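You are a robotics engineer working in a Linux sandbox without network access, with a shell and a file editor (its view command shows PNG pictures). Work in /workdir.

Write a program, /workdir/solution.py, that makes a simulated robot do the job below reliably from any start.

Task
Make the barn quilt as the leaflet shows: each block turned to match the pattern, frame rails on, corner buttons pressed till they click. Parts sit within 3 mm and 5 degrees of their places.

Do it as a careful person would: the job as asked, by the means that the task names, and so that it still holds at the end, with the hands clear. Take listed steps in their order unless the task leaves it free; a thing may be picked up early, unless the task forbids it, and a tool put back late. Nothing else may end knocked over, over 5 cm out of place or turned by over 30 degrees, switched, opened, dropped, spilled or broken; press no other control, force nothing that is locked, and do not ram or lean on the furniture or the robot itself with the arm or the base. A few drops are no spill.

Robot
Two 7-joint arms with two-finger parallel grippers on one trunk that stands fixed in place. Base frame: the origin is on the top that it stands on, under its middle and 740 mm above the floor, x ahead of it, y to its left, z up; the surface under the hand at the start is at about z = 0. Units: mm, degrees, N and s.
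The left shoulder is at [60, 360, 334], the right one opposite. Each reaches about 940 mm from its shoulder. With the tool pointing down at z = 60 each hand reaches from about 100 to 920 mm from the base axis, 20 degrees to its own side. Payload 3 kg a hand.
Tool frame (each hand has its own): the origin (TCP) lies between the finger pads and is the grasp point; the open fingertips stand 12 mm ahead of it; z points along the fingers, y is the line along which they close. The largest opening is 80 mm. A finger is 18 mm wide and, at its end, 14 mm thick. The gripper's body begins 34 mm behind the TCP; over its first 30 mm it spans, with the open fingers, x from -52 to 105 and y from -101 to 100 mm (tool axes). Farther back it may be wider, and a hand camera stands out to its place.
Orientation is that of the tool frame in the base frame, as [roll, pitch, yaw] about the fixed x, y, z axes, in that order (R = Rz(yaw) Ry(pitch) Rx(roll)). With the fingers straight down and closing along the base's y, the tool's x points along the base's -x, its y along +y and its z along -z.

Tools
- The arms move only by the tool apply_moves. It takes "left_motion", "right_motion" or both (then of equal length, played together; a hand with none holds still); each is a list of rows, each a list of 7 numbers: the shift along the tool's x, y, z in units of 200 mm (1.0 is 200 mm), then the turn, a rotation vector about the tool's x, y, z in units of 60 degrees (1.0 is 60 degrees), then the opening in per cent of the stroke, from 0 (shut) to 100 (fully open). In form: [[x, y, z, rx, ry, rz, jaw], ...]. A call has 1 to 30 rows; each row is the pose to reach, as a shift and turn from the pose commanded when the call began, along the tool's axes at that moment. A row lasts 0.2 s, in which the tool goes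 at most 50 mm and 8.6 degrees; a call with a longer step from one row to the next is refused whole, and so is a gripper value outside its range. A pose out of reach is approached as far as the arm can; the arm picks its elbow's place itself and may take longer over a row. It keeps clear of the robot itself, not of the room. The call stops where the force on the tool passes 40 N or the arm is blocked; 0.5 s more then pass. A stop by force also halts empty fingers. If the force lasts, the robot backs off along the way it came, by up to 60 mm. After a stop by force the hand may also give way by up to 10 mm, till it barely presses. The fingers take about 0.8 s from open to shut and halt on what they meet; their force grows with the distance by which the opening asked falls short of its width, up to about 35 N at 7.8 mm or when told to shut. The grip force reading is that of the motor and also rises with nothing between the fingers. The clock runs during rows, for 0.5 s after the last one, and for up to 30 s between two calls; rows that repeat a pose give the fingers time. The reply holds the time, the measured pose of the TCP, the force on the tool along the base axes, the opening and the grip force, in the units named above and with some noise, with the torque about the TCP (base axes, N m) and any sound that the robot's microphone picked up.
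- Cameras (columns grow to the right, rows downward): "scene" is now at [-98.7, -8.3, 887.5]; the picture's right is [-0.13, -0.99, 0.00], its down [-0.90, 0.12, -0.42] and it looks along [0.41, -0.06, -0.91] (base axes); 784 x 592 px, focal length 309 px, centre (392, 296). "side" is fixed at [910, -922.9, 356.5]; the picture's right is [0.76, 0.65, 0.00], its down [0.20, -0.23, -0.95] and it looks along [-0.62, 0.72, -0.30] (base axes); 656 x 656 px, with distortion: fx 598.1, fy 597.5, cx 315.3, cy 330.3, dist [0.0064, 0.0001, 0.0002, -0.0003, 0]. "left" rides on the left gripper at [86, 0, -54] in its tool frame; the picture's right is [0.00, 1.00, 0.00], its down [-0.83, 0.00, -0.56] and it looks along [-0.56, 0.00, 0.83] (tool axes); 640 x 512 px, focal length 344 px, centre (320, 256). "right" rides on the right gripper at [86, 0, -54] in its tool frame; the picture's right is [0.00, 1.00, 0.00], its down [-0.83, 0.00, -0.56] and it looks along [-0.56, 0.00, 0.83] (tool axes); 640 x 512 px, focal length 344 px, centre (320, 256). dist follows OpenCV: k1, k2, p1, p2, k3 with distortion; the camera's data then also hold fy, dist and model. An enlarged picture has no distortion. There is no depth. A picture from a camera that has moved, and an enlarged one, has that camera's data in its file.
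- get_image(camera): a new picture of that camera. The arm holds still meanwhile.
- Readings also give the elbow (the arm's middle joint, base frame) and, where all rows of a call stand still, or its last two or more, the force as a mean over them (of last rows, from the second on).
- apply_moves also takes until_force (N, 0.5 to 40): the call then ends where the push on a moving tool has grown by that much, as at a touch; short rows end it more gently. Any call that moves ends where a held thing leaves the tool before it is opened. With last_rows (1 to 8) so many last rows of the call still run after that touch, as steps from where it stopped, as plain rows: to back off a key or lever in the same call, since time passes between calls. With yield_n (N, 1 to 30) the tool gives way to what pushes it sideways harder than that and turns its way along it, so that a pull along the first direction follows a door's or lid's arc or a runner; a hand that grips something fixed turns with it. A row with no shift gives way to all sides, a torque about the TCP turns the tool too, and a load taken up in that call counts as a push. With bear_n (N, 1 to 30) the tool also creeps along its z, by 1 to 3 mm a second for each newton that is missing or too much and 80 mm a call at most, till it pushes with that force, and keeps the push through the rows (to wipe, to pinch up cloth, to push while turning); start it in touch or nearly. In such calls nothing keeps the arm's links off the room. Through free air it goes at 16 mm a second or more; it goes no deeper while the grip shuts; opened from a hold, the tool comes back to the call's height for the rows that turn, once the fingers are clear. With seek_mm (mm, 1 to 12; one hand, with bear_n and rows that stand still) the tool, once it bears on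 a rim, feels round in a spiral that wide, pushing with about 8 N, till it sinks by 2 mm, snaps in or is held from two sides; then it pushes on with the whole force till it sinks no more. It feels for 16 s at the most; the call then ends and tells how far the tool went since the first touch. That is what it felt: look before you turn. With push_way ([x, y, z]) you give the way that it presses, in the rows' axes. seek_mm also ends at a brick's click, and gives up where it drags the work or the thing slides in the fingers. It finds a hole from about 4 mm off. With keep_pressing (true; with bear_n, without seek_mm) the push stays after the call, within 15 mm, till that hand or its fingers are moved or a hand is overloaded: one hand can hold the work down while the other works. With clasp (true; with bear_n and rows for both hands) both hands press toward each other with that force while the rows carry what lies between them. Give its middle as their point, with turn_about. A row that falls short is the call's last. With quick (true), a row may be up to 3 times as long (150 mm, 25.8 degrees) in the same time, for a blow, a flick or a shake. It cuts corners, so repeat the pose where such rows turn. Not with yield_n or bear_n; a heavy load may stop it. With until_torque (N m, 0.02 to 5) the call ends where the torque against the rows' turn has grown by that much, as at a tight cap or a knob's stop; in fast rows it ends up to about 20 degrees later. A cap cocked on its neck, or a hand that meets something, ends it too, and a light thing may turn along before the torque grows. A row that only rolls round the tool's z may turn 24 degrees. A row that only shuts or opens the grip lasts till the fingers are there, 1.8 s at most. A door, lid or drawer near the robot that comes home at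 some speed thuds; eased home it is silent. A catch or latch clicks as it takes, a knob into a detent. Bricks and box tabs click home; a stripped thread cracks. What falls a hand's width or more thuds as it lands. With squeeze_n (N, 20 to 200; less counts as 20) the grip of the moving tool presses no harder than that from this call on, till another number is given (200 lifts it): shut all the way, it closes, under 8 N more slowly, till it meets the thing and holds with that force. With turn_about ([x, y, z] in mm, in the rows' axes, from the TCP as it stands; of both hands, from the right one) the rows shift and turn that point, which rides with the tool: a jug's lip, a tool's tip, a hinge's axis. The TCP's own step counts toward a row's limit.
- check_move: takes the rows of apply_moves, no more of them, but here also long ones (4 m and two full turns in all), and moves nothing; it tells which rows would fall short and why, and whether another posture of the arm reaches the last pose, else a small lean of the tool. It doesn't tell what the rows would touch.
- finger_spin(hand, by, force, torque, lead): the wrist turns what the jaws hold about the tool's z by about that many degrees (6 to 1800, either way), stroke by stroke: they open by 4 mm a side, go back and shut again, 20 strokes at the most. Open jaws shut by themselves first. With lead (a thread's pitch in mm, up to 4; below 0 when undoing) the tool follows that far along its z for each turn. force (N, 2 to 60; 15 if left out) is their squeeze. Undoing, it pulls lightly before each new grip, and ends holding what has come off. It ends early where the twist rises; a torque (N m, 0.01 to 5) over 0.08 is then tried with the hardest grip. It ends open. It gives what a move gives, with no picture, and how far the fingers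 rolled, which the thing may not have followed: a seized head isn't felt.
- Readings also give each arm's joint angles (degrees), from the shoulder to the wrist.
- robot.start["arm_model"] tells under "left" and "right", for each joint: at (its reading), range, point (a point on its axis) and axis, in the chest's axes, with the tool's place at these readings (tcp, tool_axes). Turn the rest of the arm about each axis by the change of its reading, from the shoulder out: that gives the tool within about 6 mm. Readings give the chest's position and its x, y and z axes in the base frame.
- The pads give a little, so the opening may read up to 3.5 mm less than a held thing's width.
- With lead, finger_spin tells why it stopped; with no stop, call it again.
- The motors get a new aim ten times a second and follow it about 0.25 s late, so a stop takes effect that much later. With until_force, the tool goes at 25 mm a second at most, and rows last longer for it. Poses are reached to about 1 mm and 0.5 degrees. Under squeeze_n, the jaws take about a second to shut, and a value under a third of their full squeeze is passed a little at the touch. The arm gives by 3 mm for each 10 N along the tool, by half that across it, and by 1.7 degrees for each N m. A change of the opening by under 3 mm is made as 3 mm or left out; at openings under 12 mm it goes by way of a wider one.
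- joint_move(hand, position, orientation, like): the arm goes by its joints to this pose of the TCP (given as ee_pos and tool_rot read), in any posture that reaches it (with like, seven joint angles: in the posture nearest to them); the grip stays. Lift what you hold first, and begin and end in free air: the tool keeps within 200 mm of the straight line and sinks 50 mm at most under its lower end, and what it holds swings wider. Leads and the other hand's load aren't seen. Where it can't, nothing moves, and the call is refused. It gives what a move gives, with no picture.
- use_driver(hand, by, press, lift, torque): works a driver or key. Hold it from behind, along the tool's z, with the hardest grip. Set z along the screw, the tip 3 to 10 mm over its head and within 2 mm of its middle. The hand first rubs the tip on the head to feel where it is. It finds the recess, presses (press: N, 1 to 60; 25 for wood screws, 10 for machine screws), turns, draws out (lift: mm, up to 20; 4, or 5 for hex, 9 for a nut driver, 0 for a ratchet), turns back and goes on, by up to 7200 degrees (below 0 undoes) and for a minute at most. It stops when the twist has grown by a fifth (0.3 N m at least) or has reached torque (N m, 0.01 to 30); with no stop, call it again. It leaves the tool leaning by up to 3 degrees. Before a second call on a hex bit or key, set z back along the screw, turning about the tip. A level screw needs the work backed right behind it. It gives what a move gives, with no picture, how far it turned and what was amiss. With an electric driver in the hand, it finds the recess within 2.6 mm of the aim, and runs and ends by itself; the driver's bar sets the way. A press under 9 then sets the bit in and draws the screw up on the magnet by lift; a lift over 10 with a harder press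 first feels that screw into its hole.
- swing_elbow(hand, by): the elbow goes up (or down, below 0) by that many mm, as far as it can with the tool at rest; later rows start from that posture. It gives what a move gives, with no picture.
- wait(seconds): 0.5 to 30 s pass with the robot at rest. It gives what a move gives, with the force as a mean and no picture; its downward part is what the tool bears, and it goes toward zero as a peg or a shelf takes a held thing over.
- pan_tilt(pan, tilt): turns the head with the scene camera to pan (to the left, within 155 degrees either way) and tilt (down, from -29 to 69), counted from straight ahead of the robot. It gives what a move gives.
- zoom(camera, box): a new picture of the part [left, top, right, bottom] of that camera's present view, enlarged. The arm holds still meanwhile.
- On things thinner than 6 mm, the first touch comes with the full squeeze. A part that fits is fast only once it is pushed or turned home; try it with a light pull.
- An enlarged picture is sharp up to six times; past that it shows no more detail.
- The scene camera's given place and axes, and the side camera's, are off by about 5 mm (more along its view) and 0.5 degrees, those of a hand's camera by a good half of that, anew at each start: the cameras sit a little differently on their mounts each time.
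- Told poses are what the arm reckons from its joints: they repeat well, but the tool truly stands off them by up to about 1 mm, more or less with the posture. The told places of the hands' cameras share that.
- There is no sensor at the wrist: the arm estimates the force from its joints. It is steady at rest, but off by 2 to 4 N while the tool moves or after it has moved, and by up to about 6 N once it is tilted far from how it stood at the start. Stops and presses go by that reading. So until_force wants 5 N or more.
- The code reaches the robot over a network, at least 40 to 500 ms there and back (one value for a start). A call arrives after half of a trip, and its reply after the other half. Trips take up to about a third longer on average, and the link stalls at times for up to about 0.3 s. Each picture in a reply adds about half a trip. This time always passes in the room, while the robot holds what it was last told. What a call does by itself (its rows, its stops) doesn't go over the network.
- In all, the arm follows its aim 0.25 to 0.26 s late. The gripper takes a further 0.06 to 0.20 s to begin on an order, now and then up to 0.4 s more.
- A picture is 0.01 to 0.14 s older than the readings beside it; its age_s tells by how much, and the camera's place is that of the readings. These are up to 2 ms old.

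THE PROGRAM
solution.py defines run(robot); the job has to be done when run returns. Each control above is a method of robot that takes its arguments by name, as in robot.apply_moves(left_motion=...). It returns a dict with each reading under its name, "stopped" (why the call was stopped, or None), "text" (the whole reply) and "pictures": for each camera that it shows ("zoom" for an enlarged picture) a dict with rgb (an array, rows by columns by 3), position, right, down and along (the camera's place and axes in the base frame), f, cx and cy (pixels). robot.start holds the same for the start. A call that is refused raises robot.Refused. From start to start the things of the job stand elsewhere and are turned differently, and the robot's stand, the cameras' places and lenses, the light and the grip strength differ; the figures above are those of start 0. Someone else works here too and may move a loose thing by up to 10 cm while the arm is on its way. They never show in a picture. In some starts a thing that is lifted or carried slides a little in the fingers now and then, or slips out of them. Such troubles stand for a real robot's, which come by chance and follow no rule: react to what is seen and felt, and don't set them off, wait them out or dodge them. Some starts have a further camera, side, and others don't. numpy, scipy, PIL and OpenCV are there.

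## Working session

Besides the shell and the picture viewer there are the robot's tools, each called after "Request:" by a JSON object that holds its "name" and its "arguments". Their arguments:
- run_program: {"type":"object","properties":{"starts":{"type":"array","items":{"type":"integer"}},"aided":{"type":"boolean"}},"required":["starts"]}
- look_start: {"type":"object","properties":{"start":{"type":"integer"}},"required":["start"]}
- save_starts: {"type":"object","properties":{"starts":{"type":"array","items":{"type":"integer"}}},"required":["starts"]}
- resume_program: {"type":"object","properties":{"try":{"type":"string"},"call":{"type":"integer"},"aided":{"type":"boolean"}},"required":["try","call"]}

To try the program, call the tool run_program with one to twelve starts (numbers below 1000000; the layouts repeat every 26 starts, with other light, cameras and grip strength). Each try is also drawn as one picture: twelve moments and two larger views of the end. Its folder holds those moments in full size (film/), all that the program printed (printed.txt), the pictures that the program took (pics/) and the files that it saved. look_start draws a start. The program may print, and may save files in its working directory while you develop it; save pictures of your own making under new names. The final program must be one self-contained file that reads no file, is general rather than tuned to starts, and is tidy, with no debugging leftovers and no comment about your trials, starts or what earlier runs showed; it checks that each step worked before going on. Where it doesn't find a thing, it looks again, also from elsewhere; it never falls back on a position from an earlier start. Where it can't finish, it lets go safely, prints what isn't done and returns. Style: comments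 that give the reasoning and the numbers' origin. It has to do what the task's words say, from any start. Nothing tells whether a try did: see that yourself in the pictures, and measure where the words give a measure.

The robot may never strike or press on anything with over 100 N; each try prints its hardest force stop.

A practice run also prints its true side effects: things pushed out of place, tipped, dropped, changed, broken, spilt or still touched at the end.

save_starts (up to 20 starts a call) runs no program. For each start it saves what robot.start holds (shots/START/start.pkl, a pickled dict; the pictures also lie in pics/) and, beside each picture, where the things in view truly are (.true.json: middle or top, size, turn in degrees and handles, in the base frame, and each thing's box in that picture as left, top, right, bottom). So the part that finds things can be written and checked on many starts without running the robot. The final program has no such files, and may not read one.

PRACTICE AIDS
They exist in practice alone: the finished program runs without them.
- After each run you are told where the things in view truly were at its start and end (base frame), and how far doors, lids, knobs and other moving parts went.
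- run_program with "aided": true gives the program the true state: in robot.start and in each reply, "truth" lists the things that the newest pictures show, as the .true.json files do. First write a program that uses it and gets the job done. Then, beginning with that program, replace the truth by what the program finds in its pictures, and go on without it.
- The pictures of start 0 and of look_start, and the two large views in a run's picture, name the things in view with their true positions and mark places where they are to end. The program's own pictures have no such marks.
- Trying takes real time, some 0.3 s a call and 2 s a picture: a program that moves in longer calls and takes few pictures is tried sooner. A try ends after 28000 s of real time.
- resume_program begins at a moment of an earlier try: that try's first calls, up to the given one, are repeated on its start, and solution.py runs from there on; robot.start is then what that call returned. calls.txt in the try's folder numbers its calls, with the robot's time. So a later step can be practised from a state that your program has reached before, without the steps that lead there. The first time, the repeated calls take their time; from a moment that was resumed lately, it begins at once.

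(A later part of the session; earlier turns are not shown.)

Request:
{"name": "run_program", "arguments": {"starts": [3], "aided": true}}

```text
start 3: the program crashed; ended at 186 s after 112 calls; force stops 0; side effects: none; picture: runs/006_start3/film.png
truly, at the start (base frame, mm): quilt backing board middle [249.0, -124.0, 14.0], turned -94.0 degrees; yellow block middle [296.0, 146.0, 10.0], turned -97.0 degrees; blue striped block middle [212.0, 84.0, 10.0], turned 11.0 degrees; blue striped block middle [304.0, 279.0, 10.0], turned -122.0 degrees; blue striped block middle [425.0, 160.0, 10.0], turned 59.0 degrees; blue striped block middle [124.0, 247.0, 10.0], turned -149.0 degrees; red triangle block middle [513.0, 216.0, 10.0], turned 124.0 degrees; red triangle block middle [90.0, 142.0, 10.0], turned -80.0 degrees; red triangle block middle [294.0, 64.0, 10.0], turned 179.0 degrees; red triangle block middle [426.0, 35.0, 10.0], turned 5.0 degrees; green frame rail middle [226.0, -281.0, 10.0], turned 3.0 degrees; green frame rail middle [253.0, -337.0, 10.0], turned -5.0 degrees; green frame rail middle [226.0, -388.0, 10.0], turned 1.0 degrees; green frame rail middle [172.0, -460.0, 10.0], turned 15.0 degrees; white corner button middle [337.0, -288.0, 16.0], turned -71.0 degrees; white corner button middle [431.0, -319.0, 16.0], turned -76.0 degrees
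truly, at the end (base frame, mm): quilt backing board middle [265.0, -253.0, 14.0], turned -116.0 degrees; yellow block middle [296.0, 146.0, 10.0], turned -97.0 degrees; blue striped block middle [212.0, 84.0, 10.0], turned 11.0 degrees; blue striped block middle [304.0, 279.0, 10.0], turned -122.0 degrees; blue striped block middle [425.0, 160.0, 10.0], turned 59.0 degrees; blue striped block middle [124.0, 247.0, 10.0], turned -149.0 degrees; red triangle block middle [513.0, 216.0, 10.0], turned 124.0 degrees; red triangle block middle [90.0, 142.0, 10.0], turned -80.0 degrees; red triangle block middle [294.0, 64.0, 10.0], turned 179.0 degrees; red triangle block middle [426.0, 35.0, 10.0], turned 5.0 degrees; green frame rail middle [210.0, -351.0, 10.0], turned -26.0 degrees; green frame rail middle [237.0, -394.0, 10.0], turned -22.0 degrees; green frame rail middle [217.0, -411.0, 10.0], turned -22.0 degrees; green frame rail middle [171.0, -462.0, 10.0], turned 13.0 degrees; white corner button middle [358.0, -318.0, 16.0], turned 6.0 degrees; white corner button middle [431.0, -319.0, 16.0], turned -76.0 degrees
9.8, -0.2, 10.1] [43.5, 62.2, 41.8, 75.8, -44.2, 58.2, -76.8] [-0.5, 1.9, -0.1] 80.0 None 169.8
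left go [ 280. -340.  150.] -> [279.8, -340.2, 109.2] [179.8, -0.3, 10.1] [28.4, 86.0, 82.9, 74.5, -84.6, 84.2, -67.5] [0.0, 1.5, -0.6] 80.0 None 172.1
left go [ 280. -330.  150.] -> [279.4, -332.2, 109.0] [166.3, -28.9, -118.0] [14.0, 98.7, 88.5, 84.4, -74.0, 66.5, -208.6] [-2.7, 1.0, 1.6] 80.0 None 176.6
left go [ 280. -330.   70.] -> [271.5, -321.6, 61.2] [166.3, -28.8, -117.4] [12.7, 99.0, 82.5, 86.6, -73.9, 60.6, -208.7] [-1.2, 0.3, 2.3] 80.0 None 177.8
left go [ 100. -360.   70.] -> [227.2, -381.8, 53.6] [166.2, -28.7, -117.5] [26.1, 98.2, 81.8, 73.9, -70.7, 58.4, -209.1] [0.2, 0.4, 1.9] 80.0 None 180.6
    base front cam tilt left hand would fall short: row 1 (row 1: the arm would meet the robot's body; short by 107.0 mm and 0.0 degrees; no clear posture reaches the last pose from here) | ["left hand out of reach, approached as far as the arm can: row 7 (row 7: the arm would meet the robot's body; short by 4.0 mm and 0.0 degrees)"]
left go [ 280. -330.   70.] -> [227.3, -381.7, 54.5] [166.3, -28.7, -117.5] [26.0, 98.1, 81.8, 74.0, -70.7, 58.4, -209.0] [0.2, 0.5, 1.2] 80.0 None 183.1
left go [ 280. -330.  150.] -> [234.9, -396.9, 133.2] [166.8, -28.6, -117.7] [27.8, 91.7, 84.9, 71.6, -66.0, 63.3, -208.5] [0.2, 0.1, 1.5] 80.0 None 184.3
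left go [330. 330. 350.] -> [207.2, -367.0, 163.8] [168.0, -25.3, -124.9] [24.3, 86.2, 84.5, 80.2, -63.5, 67.0, -208.8] [-0.7, -0.5, 1.3] 80.0 None 185.6
Traceback (most recent call last):
  File "solution.py", line 83, in run
    x.jm('right',pose([400,-420,250],down(0)))
    ~~~~^^^^^^^^^^^^^^^^^^^^^^^^^^^^^^^^^^^^^^
  File "solution.py", line 37, in jm
    s.r=s.robot.joint_move(hand=h,position=[float(v) for v in T[:3,3]],orientation=[float(v) for v in Rot.from_matrix(T[:3,:3]).as_euler('xyz',degrees=True)],**kw)
        ~~~~~~~~~~~~~~~~~~^^^^^^^^^^^^^^^^^^^^^^^^^^^^^^^^^^^^^^^^^^^^^^^^^^^^^^^^^^^^^^^^^^^^^^^^^^^^^^^^^^^^^^^^^^^^^^^^^^^^^^^^^^^^^^^^^^^^^^^^^^^^^^^^^^^^^^^^^
Refused: it found no way there; nothing moved
```

```bash
cd /workdir; cut -c1-330 runs/006_start3/printed.txt | sed 's/no clear posture reaches the last pose from here/NOPOST/; s/left hand would fall short: row 1//; s/left hand out of reach, approached as far as the arm can//; s/the arm would meet the robot.s body/BODY/g' | awk '/^    /{print prev; print} {prev=$0}' | head -60;  grep -n -A22 "plate tilt30" runs/006_start3/printed.txt | cut -c1-170
```

```text
left go [100.   0.  50.] -> [124.6, 0.2, 50.1] [179.9, 0.0, 179.9] [53.3, 13.0, 19.7, 159.4, -27.8, 9.5, 100.0] [1.2, 1.7, 0.8] 80.0 None 13.2
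    plate cam  (row 1: BODY; short by 25.0 mm and 0.0 degrees; NOPOST; it does with the tool turned by [0.0, 15.0, 0.0] degrees about the base axes) | [": row 13 (row 1
left go [ 50.   0. 200.] -> [92.3, 0.6, 200.1] [179.9, 0.1, 179.9] [47.1, -24.9, 41.8, 160.7, 25.1, 41.3, 66.7] [1.3, 0.5, 1.6] 80.0 None 24.2
    pole cam  (row 1: BODY; short by 42.0 mm and 0.0 degrees; NOPOST; it does with the tool turned by [-21.0, 21.0, 0.0] degrees about the base axes) | [": row 15 (row 
left go [100.   0.  50.] -> [133.5, -0.1, 50.7] [-180.0, 0.2, 90.2] [56.6, 12.7, 16.0, 159.6, -23.6, 8.6, 5.8] [-0.5, 0.6, 1.2] 80.0 None 37.2
    plate yend  (row 1: BODY; short by 34.0 mm and 0.0 degrees; NOPOST; it does with the tool turned by [0.0, 30.0, 0.0] degrees about the base axes) | [": row 12 (row 
left go [ 50.   0. 200.] -> [88.2, 0.3, 199.3] [-180.0, 0.2, 90.2] [52.3, -23.5, 36.9, 161.1, 21.9, 39.9, -20.1] [-0.2, 1.9, -0.6] 80.0 None 48.5
    pole yend  (row 1: BODY; short by 38.0 mm and 0.0 degrees; NOPOST; it does with the tool turned by [0.0, 30.0, 0.0] degrees about the base axes) | [": row 16 (row 1
left go [60.  0. 50.] -> [76.1, 0.0, 50.6] [-179.8, -0.3, -0.3] [66.9, 11.9, 14.9, 160.7, -23.0, 8.6, -76.0] [0.7, 0.9, -0.4] 80.0 None 60.8
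    plate back  (row 1: BODY; short by 16.0 mm and 0.0 degrees; NOPOST; it does with the tool turned by [0.0, 15.0, 0.0] degrees about the base axes) | [": row 11 (row 
left go [  0.   0. 200.] -> [55.0, 0.9, 199.7] [-179.9, 0.0, 0.2] [61.0, -22.8, 33.1, 161.3, 19.3, 39.9, -103.0] [0.8, 0.0, 0.3] 80.0 None 71.2
    pole back  (row 1: BODY; short by 40.0 mm and 0.0 degrees; NOPOST) | [": row 13 (row 13: BODY; short by 7.0 mm and 0.0 degrees)"]
left go [85.  0. 40.] -> [84.4, -1.2, 48.3] [179.8, 0.0, -0.2] [60.4, 13.2, 18.4, 159.9, -29.2, 8.4, -72.8] [0.3, 1.4, 1.6] 80.0 None 81.4
    plate top  (row 1: BODY; short by 9.0 mm and 0.0 degrees; NOPOST; it does with the tool turned by [-11.0, 11.0, 0.0] degrees about the base axes) | [": row 10 (row 
left go [50.  0. 50.] -> [51.2, 0.3, 49.5] [179.7, -45.0, -179.9] [24.2, 26.6, 48.8, 151.7, 43.9, 33.6, 30.6] [-1.3, 0.3, 2.1] 80.0 None 97.4
    plate tilt45 every row is in reach | []
left go [50.  0. 50.] -> [68.8, 0.1, 50.0] [-179.7, -30.1, -179.8] [27.1, 20.9, 50.9, 155.8, 38.4, 21.7, 40.1] [0.1, -0.7, 0.7] 80.0 None 108.5
    plate tilt30  (row 1: BODY; short by 19.0 mm and 0.0 degrees; NOPOST; it does with the tool turned by [0.0, 30.0, 0.0] degrees about the base axes) | [": row 12 (ro
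left go [ 100. -325.   70.] -> [203.9, -233.7, 69.9] [-179.8, -0.3, 48.9] [40.6, 41.3, 36.8, 110.9, -37.7, 40.7, -30.6] [0.4, 1.9, 0.0] 80.0 None 122.8
    base back  (row 1: the arm would meet the other arm; short by 140.0 mm and 0.0 degrees; NOPOST) | [': row 3 (row 3: the arm would meet the other arm; short by 13.0 mm and 0.0 degrees)']
left go [ 100. -330.   70.] -> [223.2, -230.2, 69.6] [180.0, 0.0, 130.1] [50.8, 36.7, 24.0, 112.0, -24.3, 36.2, 40.5] [0.2, 0.1, -1.0] 80.0 None 133.3
    base yend  (row 1: BODY; short by 158.0 mm and 0.0 degrees; NOPOST) | [": row 5 (row 5: BODY; short by 10.0 mm and 0.0 degrees)"]
left go [ 100. -330.   70.] -> [232.7, -234.2, 70.2] [-180.0, -0.3, -144.1] [72.7, 34.3, 1.1, 111.5, -0.6, 34.0, 110.1] [0.3, 2.4, -0.1] 80.0 None 144.2
    base cam  (row 1: BODY; short by 164.0 mm and 0.0 degrees; NOPOST) | [": row 6 (row 6: BODY; short by 12.0 mm and 0.0 degrees)"]
left go [ 100. -325.  220.] -> [246.3, -211.4, 188.1] [179.8, 0.0, 124.7] [56.2, 19.9, 16.5, 115.2, -8.0, 45.9, 22.0] [0.4, 2.1, 0.4] 80.0 None 153.8
    base back high  (row 1: the arm would meet the other arm; short by 159.0 mm and 0.0 degrees; NOPOST; it does with the tool turned by [-8.0, 12.0, 0.0] degrees about the base axes) | [': row 1 (ro
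left go [ 100. -360.   70.] -> [352.2, -362.0, 39.6] [-179.9, -0.1, 85.4] [60.0, 67.7, 14.3, 55.4, -15.5, 58.6, -20.8] [0.2, 6.2, 4.2] 80.0 None 165.0
    base front every row is in reach | []
left go [ 100. -360.   70.] -> [227.2, -381.8, 53.6] [166.2, -28.7, -117.5] [26.1, 98.2, 81.8, 73.9, -70.7, 58.4, -209.1] [0.2, 0.4, 1.9] 80.0 None 180.6
    base front cam tilt  (row 1: BODY; short by 107.0 mm and 0.0 degrees; NOPOST) | [": row 7 (row 7: BODY; short by 4.0 mm and 0.0 degre
  File "solution.py", line 83, in run
    x.jm('right',pose([400,-420,250],down(0)))
    x.jm('right',pose([400,-420,250],down(0)))
    ~~~~^^^^^^^^^^^^^^^^^^^^^^^^^^^^^^^^^^^^^^
  File "solution.py", line 37, in jm
    s.r=s.robot.joint_move(hand=h,position=[float(v) for v in T[:3,3]],orientation=[float(v) for v in Rot.from_matrix(T[:3,:3]).as_euler('xyz',degrees=True)],**kw)
    s.r=s.robot.joint_move(hand=h,position=[float(v) for v in T[:3,3]],orientation=[float(v) for v in Rot.from_matrix(T[:3,:3]).as_euler('xyz',degrees=True)],**kw)
        ~~~~~~~~~~~~~~~~~~^^^^^^^^^^^^^^^^^^^^^^^^^^^^^^^^^^^^^^^^^^^^^^^^^^^^^^^^^^^^^^^^^^^^^^^^^^^^^^^^^^^^^^^^^^^^^^^^^^^^^^^^^^^^^^^^^^^^^^^^^^^^^^^^^^^^^^^^^
           ~~~~~~~~~~~~^^
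56:    plate tilt30 left hand would fall short: row 1 (row 1: the arm would meet the robot's body; short by 19.0 mm and 0.0 degrees; no clear posture reaches the last pos
57-left go [200.   0.  50.] -> [198.6, -0.8, 50.9] [179.7, -30.0, -179.7] [23.0, 21.3, 36.0, 146.8, 23.4, 34.3, 37.5] [-2.0, 0.4, 1.1] 80.0 None 112.1
58-left go [200.   0. 150.] -> [199.9, -0.1, 150.5] [179.8, -30.0, 179.9] [18.8, 1.0, 40.9, 147.4, 31.8, 52.8, 35.5] [-1.9, -0.4, 0.4] 80.0 None 114.4
59-left go [ 300. -100.  200.] -> [299.2, -101.0, 200.9] [179.8, -0.2, 89.7] [20.4, 8.0, 42.3, 132.2, -8.5, 42.2, -21.6] [-1.0, 1.2, 0.6] 80.0 None 117.7
60-left go [ 220. -220.  150.] -> [219.3, -221.1, 149.9] [-179.8, -0.4, 48.7] [33.0, 31.7, 44.0, 114.1, -30.5, 46.6, -36.7] [0.9, 0.0, 1.0] 80.0 None 119.7
61-left go [ 220. -220.   70.] -> [219.5, -220.3, 70.1] [-179.8, -0.3, 48.9] [38.3, 40.2, 36.9, 113.0, -37.7, 39.7, -32.1] [-0.7, 1.2, 0.7] 80.0 None 121.0
62-left go [ 100. -325.   70.] -> [203.9, -233.7, 69.9] [-179.8, -0.3, 48.9] [40.6, 41.3, 36.8, 110.9, -37.7, 40.7, -30.6] [0.4, 1.9, 0.0] 80.0 None 122.8
63-    base back left hand would fall short: row 1 (row 1: the arm would meet the other arm; short by 140.0 mm and 0.0 degrees; no clear posture reaches the last pose fro
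64-left go [ 220. -220.   70.] -> [219.6, -219.7, 69.2] [179.9, 0.2, 48.9] [38.0, 40.1, 36.9, 113.5, -37.8, 38.7, -32.1] [0.2, -0.1, 1.8] 80.0 None 125.3
65-left go [ 220. -220.  150.] -> [219.7, -219.6, 149.8] [179.9, 0.2, 48.9] [32.8, 31.2, 43.9, 114.9, -30.1, 45.5, -36.8] [-1.2, -0.4, 0.3] 80.0 None 126.7
66-left go [ 260. -200.  150.] -> [259.7, -200.5, 150.0] [180.0, 0.0, 130.3] [42.3, 25.2, 29.0, 117.0, -17.9, 42.1, 32.6] [-0.7, 1.5, 0.9] 80.0 None 129.8
67-left go [ 260. -200.   70.] -> [260.3, -200.7, 69.9] [180.0, -0.1, 130.1] [46.0, 34.5, 23.9, 115.9, -24.0, 34.4, 36.4] [0.7, 1.6, 0.5] 80.0 None 131.1
68-left go [ 100. -330.   70.] -> [223.2, -230.2, 69.6] [180.0, 0.0, 130.1] [50.8, 36.7, 24.0, 112.0, -24.3, 36.2, 40.5] [0.2, 0.1, -1.0] 80.0 None 133.3
69-    base yend left hand would fall short: row 1 (row 1: the arm would meet the robot's body; short by 158.0 mm and 0.0 degrees; no clear posture reaches the last pose 
70-left go [ 260. -200.   70.] -> [259.8, -200.0, 69.8] [-179.9, 0.0, 130.1] [46.1, 34.4, 23.9, 116.1, -23.8, 34.1, 36.3] [-2.9, 0.3, -0.8] 80.0 None 136.0
71-left go [ 260. -200.  150.] -> [260.4, -200.4, 150.5] [-180.0, 0.1, 130.0] [42.5, 25.0, 28.6, 117.0, -17.7, 42.0, 32.2] [-1.0, 1.1, -1.5] 80.0 None 137.3
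72-left go [ 280. -200.  150.] -> [279.9, -199.7, 150.2] [180.0, -0.3, -143.8] [55.4, 23.6, 13.5, 116.0, -7.7, 41.2, 109.8] [-1.0, 1.4, 0.3] 80.0 None 140.4
73-left go [ 280. -200.   70.] -> [280.1, -199.8, 70.7] [-180.0, -0.3, -144.1] [60.2, 32.5, 8.1, 115.4, -7.5, 32.5, 109.4] [0.0, 2.1, 1.1] 80.0 None 141.8
74-left go [ 100. -330.   70.] -> [232.7, -234.2, 70.2] [-180.0, -0.3, -144.1] [72.7, 34.3, 1.1, 111.5, -0.6, 34.0, 110.1] [0.3, 2.4, -0.1] 80.0 None 144.2
75-    base cam left hand would fall short: row 1 (row 1: the arm would meet the robot's body; short by 164.0 mm and 0.0 degrees; no clear posture reaches the last pose f
76-left go [ 280. -200.   70.] -> [280.1, -200.4, 70.1] [179.8, 0.1, -144.0] [68.2, 32.3, 0.4, 115.1, -0.4, 32.7, 104.8] [-0.4, 1.1, 0.3] 80.0 None 146.9
77-left go [ 280. -200.  150.] -> [279.3, -199.2, 150.0] [-179.9, 0.1, -144.0] [68.2, 22.9, 0.4, 116.2, -0.5, 40.8, 104.9] [0.5, 1.0, 0.3] 80.0 None 148.1
78-left go [ 220. -220.  220.] -> [246.3, -211.3, 188.1] [179.8, 0.0, 124.5] [56.2, 19.9, 16.5, 115.3, -8.0, 45.9, 21.9] [0.7, 2.0, 0.3] 80.0 None 151.4
```

```bash
cd /workdir; cat dev/base0.py dev/kin0.py | sed '/^if __name__/,$d' > solution.py; cat >> solution.py <<'E'
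import re
def run(robot):
    x=X(robot);log=[]
    def jq(h,q):
        try: x.jm(h,frames(h,q)[-1],q)
        except robot.Refused as e: print('refused',q,e)
    def probe(h,name,Ts):
        t=x.check(h,*Ts)['text']
        log.append((h,name,Ts,t));pickle.dump(log,open('probe.pkl','wb'))
        print(name,re.sub(r'; no clear.*|; it does.*|.* would fall short: ','',t))
    x.go('left',pose([400,120,330],down(-30)))
    for q in ([-70,-30,0,140,0,70,-45],[-105,-30,0,140,0,70,-45],[-140,-30,0,140,0,70,-45]): jq('right',q)
    x.go('left',pose([300,-100,200],down(-80)))
    c=np.array([60,-360.])
    P=lambda az,r,z:[*(c+r*np.array([np.cos(np.radians(az)),np.sin(np.radians(az))])),z]
    for az in (0,20,40,60,80):
        for z in (-60,-20,20,60,100):
            probe('left',f'yend az{az} z{z}',[pose(P(az,280,z),down(az-90)),pose(P(az,100,z),down(az-90))])
        for z in (20,60):
            probe('left',f'back az{az} z{z}',[pose(P(az,280,z),down(az-180)),pose(P(az,60,z),down(az-180))])
            probe('left',f'tip az{az} z{z}',[pose(P(az,240,z),down(az,45)),pose(P(az,40,z),down(az,45))])
    x.go('left',pose([300,250,350],down(-20)))
    for q in ([-105,-30,0,140,0,70,-45],[-60,-30,0,140,0,70,-45],[-20,-20,0,150,0,50,-20]): jq('right',q)
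    for az in (-45,-20,0,30,60,90,110):
        for t in (0,15,30,45,60):
            probe('right',f'own az{az} t{t}',[pose(P(az,380,100),down(az,t)),pose(P(az,330,25),down(az,t)),pose(P(az,60,25),down(az,t))])
    for az in (0,90):
        for dy in (-60,-30,30,60):
            for t in (0,20,40):
                probe('right',f'own az{az} dyaw{dy} t{t}',[pose(P(az,380,100),down(az+dy,t)),pose(P(az,330,25),down(az+dy,t)),pose(P(az,60,25),down(az+dy,t))])
    x.go('right',pose([400,-250,200],down(20)))
    T=x.cmd['right']
    for like in ([-20,-5,40,150,5,35,0],[50,-5,-40,150,-5,35,0],[18,-10,0,152,0,38,-2]):
        try: x.jm('right',T,like)
        except robot.Refused as e: print('refused',e)
    for q in ([10,10,30,150,-30,35,0],[50,20,-40,140,30,45,-60],[20,40,-20,150,60,45,-60]): print(q);jq('right',q)
E
```

```text
(no output)
```

Request:
{"name": "run_program", "arguments": {"starts": [3], "aided": true}}

```text
start 3: the program ran to its end; ended at 75 s after 120 calls; force stops 1, the hardest at 45 N; side effects: none; picture: runs/007_start3/film.png
truly, at the start (base frame, mm): quilt backing board middle [249.0, -124.0, 14.0], turned -94.0 degrees; yellow block middle [296.0, 146.0, 10.0], turned -97.0 degrees; blue striped block middle [212.0, 84.0, 10.0], turned 11.0 degrees; blue striped block middle [304.0, 279.0, 10.0], turned -122.0 degrees; blue striped block middle [425.0, 160.0, 10.0], turned 59.0 degrees; blue striped block middle [124.0, 247.0, 10.0], turned -149.0 degrees; red triangle block middle [513.0, 216.0, 10.0], turned 124.0 degrees; red triangle block middle [90.0, 142.0, 10.0], turned -80.0 degrees; red triangle block middle [294.0, 64.0, 10.0], turned 179.0 degrees; red triangle block middle [426.0, 35.0, 10.0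], turned 5.0 degrees; green frame rail middle [226.0, -281.0, 10.0], turned 3.0 degrees; green frame rail middle [253.0, -337.0, 10.0], turned -5.0 degrees; green frame rail middle [226.0, -388.0, 10.0], turned 1.0 degrees; green frame rail middle [172.0, -460.0, 10.0], turned 15.0 degrees; white corner button middle [337.0, -288.0, 16.0], turned -71.0 degrees; white corner button middle [431.0, -319.0, 16.0], turned -76.0 degrees
truly, at the end (base frame, mm): quilt backing board middle [249.0, -124.0, 14.0], turned -94.0 degrees; yellow block middle [296.0, 146.0, 10.0], turned -97.0 degrees; blue striped block middle [212.0, 84.0, 10.0], turned 11.0 degrees; blue striped block middle [304.0, 279.0, 10.0], turned -122.0 degrees; blue striped block middle [425.0, 160.0, 10.0], turned 59.0 degrees; blue striped block middle [124.0, 247.0, 10.0], turned -149.0 degrees; red triangle block middle [513.0, 216.0, 10.0], turned 124.0 degrees; red triangle block middle [90.0, 142.0, 10.0], turned -80.0 degrees; red triangle block middle [294.0, 64.0, 10.0], turned 179.0 degrees; red triangle block middle [426.0, 35.0, 10.0], turned 5.0 degrees; green frame rail middle [226.0, -281.0, 10.0], turned 3.0 degrees; green frame rail middle [253.0, -337.0, 10.0], turned -5.0 degrees; green frame rail middle [226.0, -388.0, 10.0], turned 1.0 degrees; green frame rail middle [172.0, -460.0, 10.0], turned 15.0 degrees; white corner button middle [337.0, -288.0, 16.0], turned -71.0 degrees; white corner button middle [431.0, -319.0, 16.0], turned -76.0 degrees
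arm would meet the robot's body; short by 423.0 mm and 19.0 degrees
own az90 dyaw-60 t20 row 1, 2, 3 (row 1: joint 1, 2 at its end (1 is at the shoulder); short by 19.0 mm and 1.0 degrees
own az90 dyaw-60 t40 row 2, 3 (row 2: the arm would meet the robot's body; short by 49.0 mm and 0.0 degrees
own az90 dyaw-30 t0 row 1, 2, 3 (row 1: the arm would meet the robot's body; short by 423.0 mm and 38.0 degrees
own az90 dyaw-30 t20 row 1, 2, 3 (row 1: the arm would meet the robot's body; short by 46.0 mm and 4.0 degrees
own az90 dyaw-30 t40 row 1, 2, 3 (row 1: the arm would meet the robot's body; short by 30.0 mm and 3.0 degrees
own az90 dyaw30 t0 row 1, 2, 3, 4 (row 1: the arm would meet the robot's body; short by 91.0 mm and 17.0 degrees
own az90 dyaw30 t20 row 2, 3, 4 (row 2: the arm would meet the robot's body; short by 174.0 mm and 31.0 degrees
own az90 dyaw30 t40 row 2, 3, 4 (row 2: the arm would meet the robot's body; short by 112.0 mm and 20.0 degrees
own az90 dyaw60 t0 row 1, 2, 3, 4 (row 1: the arm would meet the robot's body; short by 89.0 mm and 20.0 degrees
own az90 dyaw60 t20 row 1, 2, 3, 4 (row 1: the arm would meet the robot's body; short by 92.0 mm and 21.0 degrees
own az90 dyaw60 t40 row 2, 3, 4 (row 2: the arm would meet the robot's body; short by 218.0 mm and 50.0 degrees
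right go [ 400. -250.  200.] -> [399.6, -249.7, 200.2] [-180.0, 0.0, -160.1] [1.5, -21.3, 18.4, 162.2, 10.6, 38.6, -9.5] [1.2, -0.3, 0.8] 80.0 None 63.0
right jm [ 400. -250.  200.] -> [399.9, -249.9, 200.2] [179.9, 0.0, -160.2] [-4.4, -22.0, 24.8, 162.0, 14.7, 39.1, -12.5] None 64.2
right jm [ 400. -250.  200.] -> [400.1, -250.0, 199.8] [-179.9, 0.1, -160.2] [38.5, -21.6, -22.8, 162.0, -13.3, 38.8, 7.8] None 66.6
right jm [ 400. -250.  200.] -> [400.0, -249.5, 199.4] [-179.9, 0.1, -160.2] [15.0, -20.2, 3.4, 162.3, 1.8, 37.8, -3.1] None 68.5
[10, 10, 30, 150, -30, 35, 0]
right jm [ 360.  -113.9   85.4] -> [359.9, -113.2, 85.4] [-173.4, -13.9, -114.1] [11.5, 9.9, 28.7, 150.0, -30.0, 34.9, 0.3] None 70.4
[50, 20, -40, 140, 30, 45, -60]
right jm [ 472.3 -289.2   77.6] -> [472.3, -289.3, 77.5] [164.3, -8.1, -134.1] [47.0, 19.1, -37.1, 140.2, 28.4, 44.3, -58.9] None 73.3
[20, 40, -20, 150, 60, 45, -60]
right jm [ 275.9 -359.1  -67.6] -> [430.0, -317.6, 31.0] [160.3, -13.0, -144.3] [41.5, 24.9, -34.0, 142.8, 37.1, 44.4, -59.1] stopped (right hand): the force on the tool passed its limit at 45 N (the readings are from after the stop); the commanded pose is now the measured one 74.8
```

```bash
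cd /workdir; sed 's/the arm would meet the robot.s body/BODY/g; s/the arm would meet the other arm/OTHER/; s/ at its end (1 is at the shoulder)//; s/degrees//; s/short by//' runs/007_start3/printed.txt | cut -c1-170
```

```text
left go [400. 120. 330.] -> [399.2, 121.0, 329.1] [-180.0, 0.3, 150.1] [24.2, -23.4, 10.4, 143.1, 4.7, 59.7, 1.4] [-0.4, 1.5, 0.9] 80.0 None 2.2
right jm [ 193.6 -727.   388.1] -> [193.3, -727.0, 388.1] [179.8, -0.2, 155.1] [-67.4, -29.8, -2.3, 139.8, -1.2, 70.3, -44.1] None 4.5
right jm [ -41.1 -737.2  388.1] -> [-41.8, -737.0, 388.0] [179.7, 0.3, 119.9] [-102.6, -30.0, -2.3, 140.0, -0.8, 70.0, -44.2] None 6.5
right jm [-239.1 -611.   388.1] -> [-240.0, -610.5, 387.7] [179.8, 0.0, 85.0] [-140.5, -29.8, 0.2, 139.9, 0.3, 70.2, -45.4] None 8.7
left go [ 300. -100.  200.] -> [299.3, -100.4, 200.0] [-179.9, 0.0, 99.7] [38.4, 6.5, 24.1, 132.5, -3.8, 41.7, -15.1] [-0.4, 1.3, 1.3] 80.0 None 11.1
yend az0 z-60 row 2 (row 2: BODY;  112.0 mm and 0.0 
yend az0 z-20 row 2 (row 2: BODY;  107.0 mm and 0.0 
yend az0 z20 row 2 (row 2: BODY;  107.0 mm and 0.0 
yend az0 z60 row 2 (row 2: BODY;  105.0 mm and 0.0 
yend az0 z100 row 2 (row 2: BODY;  103.0 mm and 0.0 
back az0 z20 row 3 (row 3: OTHER;  106.0 mm and 0.0 
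tip az0 z20 row 1, 2 (row 1: the arm is stretched;  39.0 mm and 11.0 
back az0 z60 row 3 (row 3: OTHER;  95.0 mm and 0.0 
tip az0 z60 row 1, 2 (row 1: the arm is stretched;  31.0 mm and 9.0 
yend az20 z-60 row 2 (row 2: BODY;  108.0 mm and 0.0 
yend az20 z-20 row 2 (row 2: BODY;  108.0 mm and 0.0 
yend az20 z20 row 2 (row 2: BODY;  108.0 mm and 0.0 
yend az20 z60 row 2 (row 2: BODY;  108.0 mm and 0.0 
yend az20 z100 row 2 (row 2: BODY;  104.0 mm and 0.0 
back az20 z20 row 2 (row 2: BODY;  96.0 mm and 0.0 
tip az20 z20 row 3 (row 3: BODY;  98.0 mm and 0.0 
back az20 z60 row 2 (row 2: BODY;  96.0 mm and 0.0 
tip az20 z60 row 3 (row 3: BODY;  73.0 mm and 0.0 
yend az40 z-60 row 2 (row 2: BODY;  110.0 mm and 0.0 
yend az40 z-20 row 2 (row 2: BODY;  110.0 mm and 0.0 
yend az40 z20 row 2 (row 2: BODY;  110.0 mm and 0.0 
yend az40 z60 row 2 (row 2: BODY;  108.0 mm and 0.0 
yend az40 z100 row 2 (row 2: BODY;  105.0 mm and 0.0 
back az40 z20 row 2 (row 2: BODY;  98.0 mm and 0.0 
tip az40 z20 row 3 (row 3: BODY;  98.0 mm and 0.0 
back az40 z60 row 2 (row 2: BODY;  98.0 mm and 0.0 
tip az40 z60 row 3 (row 3: BODY;  72.0 mm and 0.0 
yend az60 z-60 row 2 (row 2: BODY;  110.0 mm and 0.0 
yend az60 z-20 row 2 (row 2: BODY;  110.0 mm and 0.0 
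yend az60 z20 row 2 (row 2: BODY;  110.0 mm and 0.0 
yend az60 z60 row 2 (row 2: BODY;  108.0 mm and 0.0 
yend az60 z100 row 2 (row 2: BODY;  105.0 mm and 0.0 
back az60 z20 row 2 (row 2: BODY;  98.0 mm and 0.0 
tip az60 z20 row 3 (row 3: BODY;  98.0 mm and 0.0 
back az60 z60 row 2 (row 2: BODY;  98.0 mm and 0.0 
tip az60 z60 row 3 (row 3: BODY;  73.0 mm and 0.0 
yend az80 z-60 row 1, 2 (row 1: BODY;  48.0 mm and 11.0 
yend az80 z-20 row 2 (row 2: BODY;  108.0 mm and 0.0 
yend az80 z20 row 2 (row 2: BODY;  108.0 mm and 0.0 
yend az80 z60 row 2 (row 2: BODY;  107.0 mm and 0.0 
yend az80 z100 row 2 (row 2: BODY;  104.0 mm and 0.0 
back az80 z20 row 2 (row 2: BODY;  96.0 mm and 0.0 
tip az80 z20 row 2, 3 (row 2: BODY;  6.0 mm and 3.0 
back az80 z60 row 2 (row 2: OTHER;  96.0 mm and 0.0 
tip az80 z60 row 3 (row 3: OTHER;  73.0 mm and 0.0 
left go [300. 250. 350.] -> [299.7, 250.6, 349.8] [-179.7, 0.2, 160.1] [19.3, -56.5, 4.3, 161.6, 4.0, 74.7, 0.7] [-1.1, -0.6, 0.4] 80.0 None 31.3
right jm [ -41.1 -737.2  388.1] -> [-40.2, -737.5, 388.0] [179.9, -0.1, 119.8] [-102.6, -29.9, -2.0, 139.9, -1.0, 70.1, -43.8] None 33.5
right jm [ 255.3 -698.2  388.1] -> [255.6, -697.8, 387.5] [179.9, 0.1, 164.9] [-60.3, -30.0, 0.3, 140.1, 0.3, 69.9, -45.1] None 35.7
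right jm [ 440.2 -498.4  268.5] -> [439.9, -498.5, 268.7] [179.9, 0.0, -180.0] [-20.6, -20.0, 0.5, 150.0, 0.3, 50.0, -20.3] None 37.9
own az-45 t0 row 3 (row 3: joint 4, 6;  152.0 mm and 0.0 
own az-45 t15 row 3 (row 3: joint 4;  124.0 mm and 0.0 
own az-45 t30 row 3 (row 3: joint 4;  109.0 mm and 0.0 
own az-45 t45 row 3 (row 3: BODY;  70.0 mm and 0.0 
own az-45 t60 row 3 (row 3: BODY;  42.0 mm and 0.0 
own az-20 t0 row 3 (row 3: BODY;  149.0 mm and 0.0 
own az-20 t15 row 3 (row 3: BODY;  128.0 mm and 0.0 
own az-20 t30 row 3 (row 3: joint 4;  109.0 mm and 0.0 
own az-20 t45 row 3 (row 3: BODY;  73.0 mm and 0.0 
own az-20 t60 row 3 (row 3: BODY;  46.0 mm and 0.0 
own az0 t0 row 3 (row 3: BODY;  152.0 mm and 0.0 
own az0 t15 row 3 (row 3: BODY;  131.0 mm and 0.0 
own az0 t30 row 3 (row 3: joint 4;  108.0 mm and 0.0 
own az0 t45 row 3 (row 3: BODY;  76.0 mm and 0.0 
own az0 t60 row 3 (row 3: BODY;  48.0 mm and 0.0 
own az30 t0 row 3 (row 3: BODY;  155.0 mm and 0.0 
own az30 t15 row 3 (row 3: BODY;  132.0 mm and 0.0 
own az30 t30 row 3 (row 3: BODY;  106.0 mm and 0.0 
own az30 t45 row 3 (row 3: BODY;  79.0 mm and 0.0 
own az30 t60 row 3 (row 3: BODY;  51.0 mm and 0.0 
own az60 t0 row 3 (row 3: BODY;  155.0 mm and 0.0 
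own az60 t15 row 3 (row 3: BODY;  134.0 mm and 0.0 
own az60 t30 row 3 (row 3: BODY;  105.0 mm and 0.0 
own az60 t45 row 3 (row 3: BODY;  79.0 mm and 0.0 
own az60 t60 row 3 (row 3: BODY;  51.0 mm and 0.0 
own az90 t0 row 1, 2, 3 (row 1: BODY;  423.0 mm and 57.0 
own az90 t15 row 2, 3, 4 (row 2: BODY;  154.0 mm and 21.0 
own az90 t30 row 2, 3, 4 (row 2: BODY;  77.0 mm and 11.0 
own az90 t45 row 2, 3, 4 (row 2: BODY;  79.0 mm and 12.0 
own az90 t60 row 2, 3, 4 (row 2: BODY;  80.0 mm and 12.0 
own az110 t0 row 1, 2, 3, 4 (row 1: BODY;  181.0 mm and 28.0 
own az110 t15 row 1, 2, 3, 4 (row 1: BODY;  157.0 mm and 24.0 
own az110 t30 row 1, 2, 3, 4 (row 1: BODY;  150.0 mm and 23.0 
own az110 t45 row 1, 2, 3, 4 (row 1: BODY;  140.0 mm and 23.0 
own az110 t60 row 2, 3, 4 (row 2: BODY;  290.0 mm and 48.0 
own az0 dyaw-60 t0 row 3 (row 3: BODY;  129.0 mm and 0.0 
own az0 dyaw-60 t20 row 3 (row 3: joint 4;  132.0 mm and 0.0 
own az0 dyaw-60 t40 row 3 (row 3: BODY;  94.0 mm and 0.0 
own az0 dyaw-30 t0 row 3 (row 3: BODY;  135.0 mm and 0.0 
own az0 dyaw-30 t20 row 3 (row 3: BODY;  115.0 mm and 0.0 
own az0 dyaw-30 t40 row 3 (row 3: BODY;  84.0 mm and 0.0 
own az0 dyaw30 t0 row 3 (row 3: BODY;  129.0 mm and 0.0 
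own az0 dyaw30 t20 row 3 (row 3: joint 4;  110.0 mm and 0.0 
own az0 dyaw30 t40 row 3 (row 3: BODY;  83.0 mm and 0.0 
own az0 dyaw60 t0 row 3 (row 3: BODY;  132.0 mm and 0.0 
own az0 dyaw60 t20 row 3 (row 3: joint 4;  132.0 mm and 0.0 
own az0 dyaw60 t40 row 3 (row 3: BODY;  104.0 mm and 0.0 
own az90 dyaw-60 t0 row 1, 2, 3 (row 1: BODY;  423.0 mm and 19.0 
own az90 dyaw-60 t20 row 1, 2, 3 (row 1: joint 1, 2;  19.0 mm and 1.0 
own az90 dyaw-60 t40 row 2, 3 (row 2: BODY;  49.0 mm and 0.0 
own az90 dyaw-30 t0 row 1, 2, 3 (row 1: BODY;  423.0 mm and 38.0 
own az90 dyaw-30 t20 row 1, 2, 3 (row 1: BODY;  46.0 mm and 4.0 
own az90 dyaw-30 t40 row 1, 2, 3 (row 1: BODY;  30.0 mm and 3.0 
own az90 dyaw30 t0 row 1, 2, 3, 4 (row 1: BODY;  91.0 mm and 17.0 
own az90 dyaw30 t20 row 2, 3, 4 (row 2: BODY;  174.0 mm and 31.0 
own az90 dyaw30 t40 row 2, 3, 4 (row 2: BODY;  112.0 mm and 20.0 
own az90 dyaw60 t0 row 1, 2, 3, 4 (row 1: BODY;  89.0 mm and 20.0 
own az90 dyaw60 t20 row 1, 2, 3, 4 (row 1: BODY;  92.0 mm and 21.0 
own az90 dyaw60 t40 row 2, 3, 4 (row 2: BODY;  218.0 mm and 50.0 
right go [ 400. -250.  200.] -> [399.6, -249.7, 200.2] [-180.0, 0.0, -160.1] [1.5, -21.3, 18.4, 162.2, 10.6, 38.6, -9.5] [1.2, -0.3, 0.8] 80.0 None 63.0
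right jm [ 400. -250.  200.] -> [399.9, -249.9, 200.2] [179.9, 0.0, -160.2] [-4.4, -22.0, 24.8, 162.0, 14.7, 39.1, -12.5] None 64.2
right jm [ 400. -250.  200.] -> [400.1, -250.0, 199.8] [-179.9, 0.1, -160.2] [38.5, -21.6, -22.8, 162.0, -13.3, 38.8, 7.8] None 66.6
right jm [ 400. -250.  200.] -> [400.0, -249.5, 199.4] [-179.9, 0.1, -160.2] [15.0, -20.2, 3.4, 162.3, 1.8, 37.8, -3.1] None 68.5
[10, 10, 30, 150, -30, 35, 0]
right jm [ 360.  -113.9   85.4] -> [359.9, -113.2, 85.4] [-173.4, -13.9, -114.1] [11.5, 9.9, 28.7, 150.0, -30.0, 34.9, 0.3] None 70.4
[50, 20, -40, 140, 30, 45, -60]
right jm [ 472.3 -289.2   77.6] -> [472.3, -289.3, 77.5] [164.3, -8.1, -134.1] [47.0, 19.1, -37.1, 140.2, 28.4, 44.3, -58.9] None 73.3
[20, 40, -20, 150, 60, 45, -60]
right jm [ 275.9 -359.1  -67.6] -> [430.0, -317.6, 31.0] [160.3, -13.0, -144.3] [41.5, 24.9, -34.0, 142.8, 37.1, 44.4, -59.1] stopped (right hand): the force on the tool 
```

```bash
cd /workdir; cat dev/base0.py dev/kin0.py | sed '/^if __name__/,$d' > solution.py; cat >> solution.py <<'E'
def run(robot):
    x=X(robot);t0=time.time();print(t0)
    def jq(h,q):
        try: x.jm(h,frames(h,q)[-1],q)
        except robot.Refused as e: print('refused',q,e)
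    x.snap('scene','first')
    T=x.cmd['left'].copy();T[2,3]=380
    x.go('left',T,pose([400,180,400],down(-25)))
    jq('left',[25,-55,0,150,0,85,25])
    T=x.cmd['right'].copy();T[2,3]=380
    x.go('right',T)
    for q in ([-60,-30,0,140,0,70,-45],[-140,-30,0,140,0,70,-45]): jq('right',q)
    x.r=robot.pan_tilt(pan=-15,tilt=66)
    p=x.snap('scene','full')
    def box(c,w):
        d=np.array([*c,0])-p['position'];z=d@p['along'];u=p['cx']+p['f']*(d@p['right'])/z;v=p['cy']+p['f']*(d@p['down'])/z;w=w*p['f']/z
        return [int(u-w),int(v-w*.755),int(u+w),int(v+w*.755)]
    x.snap('scene','zl',box((260,30),380))
    x.snap('scene','zr',box((370,-380),380))
    print(time.time(),time.time()-t0)
E
```

```text
(no output)
```

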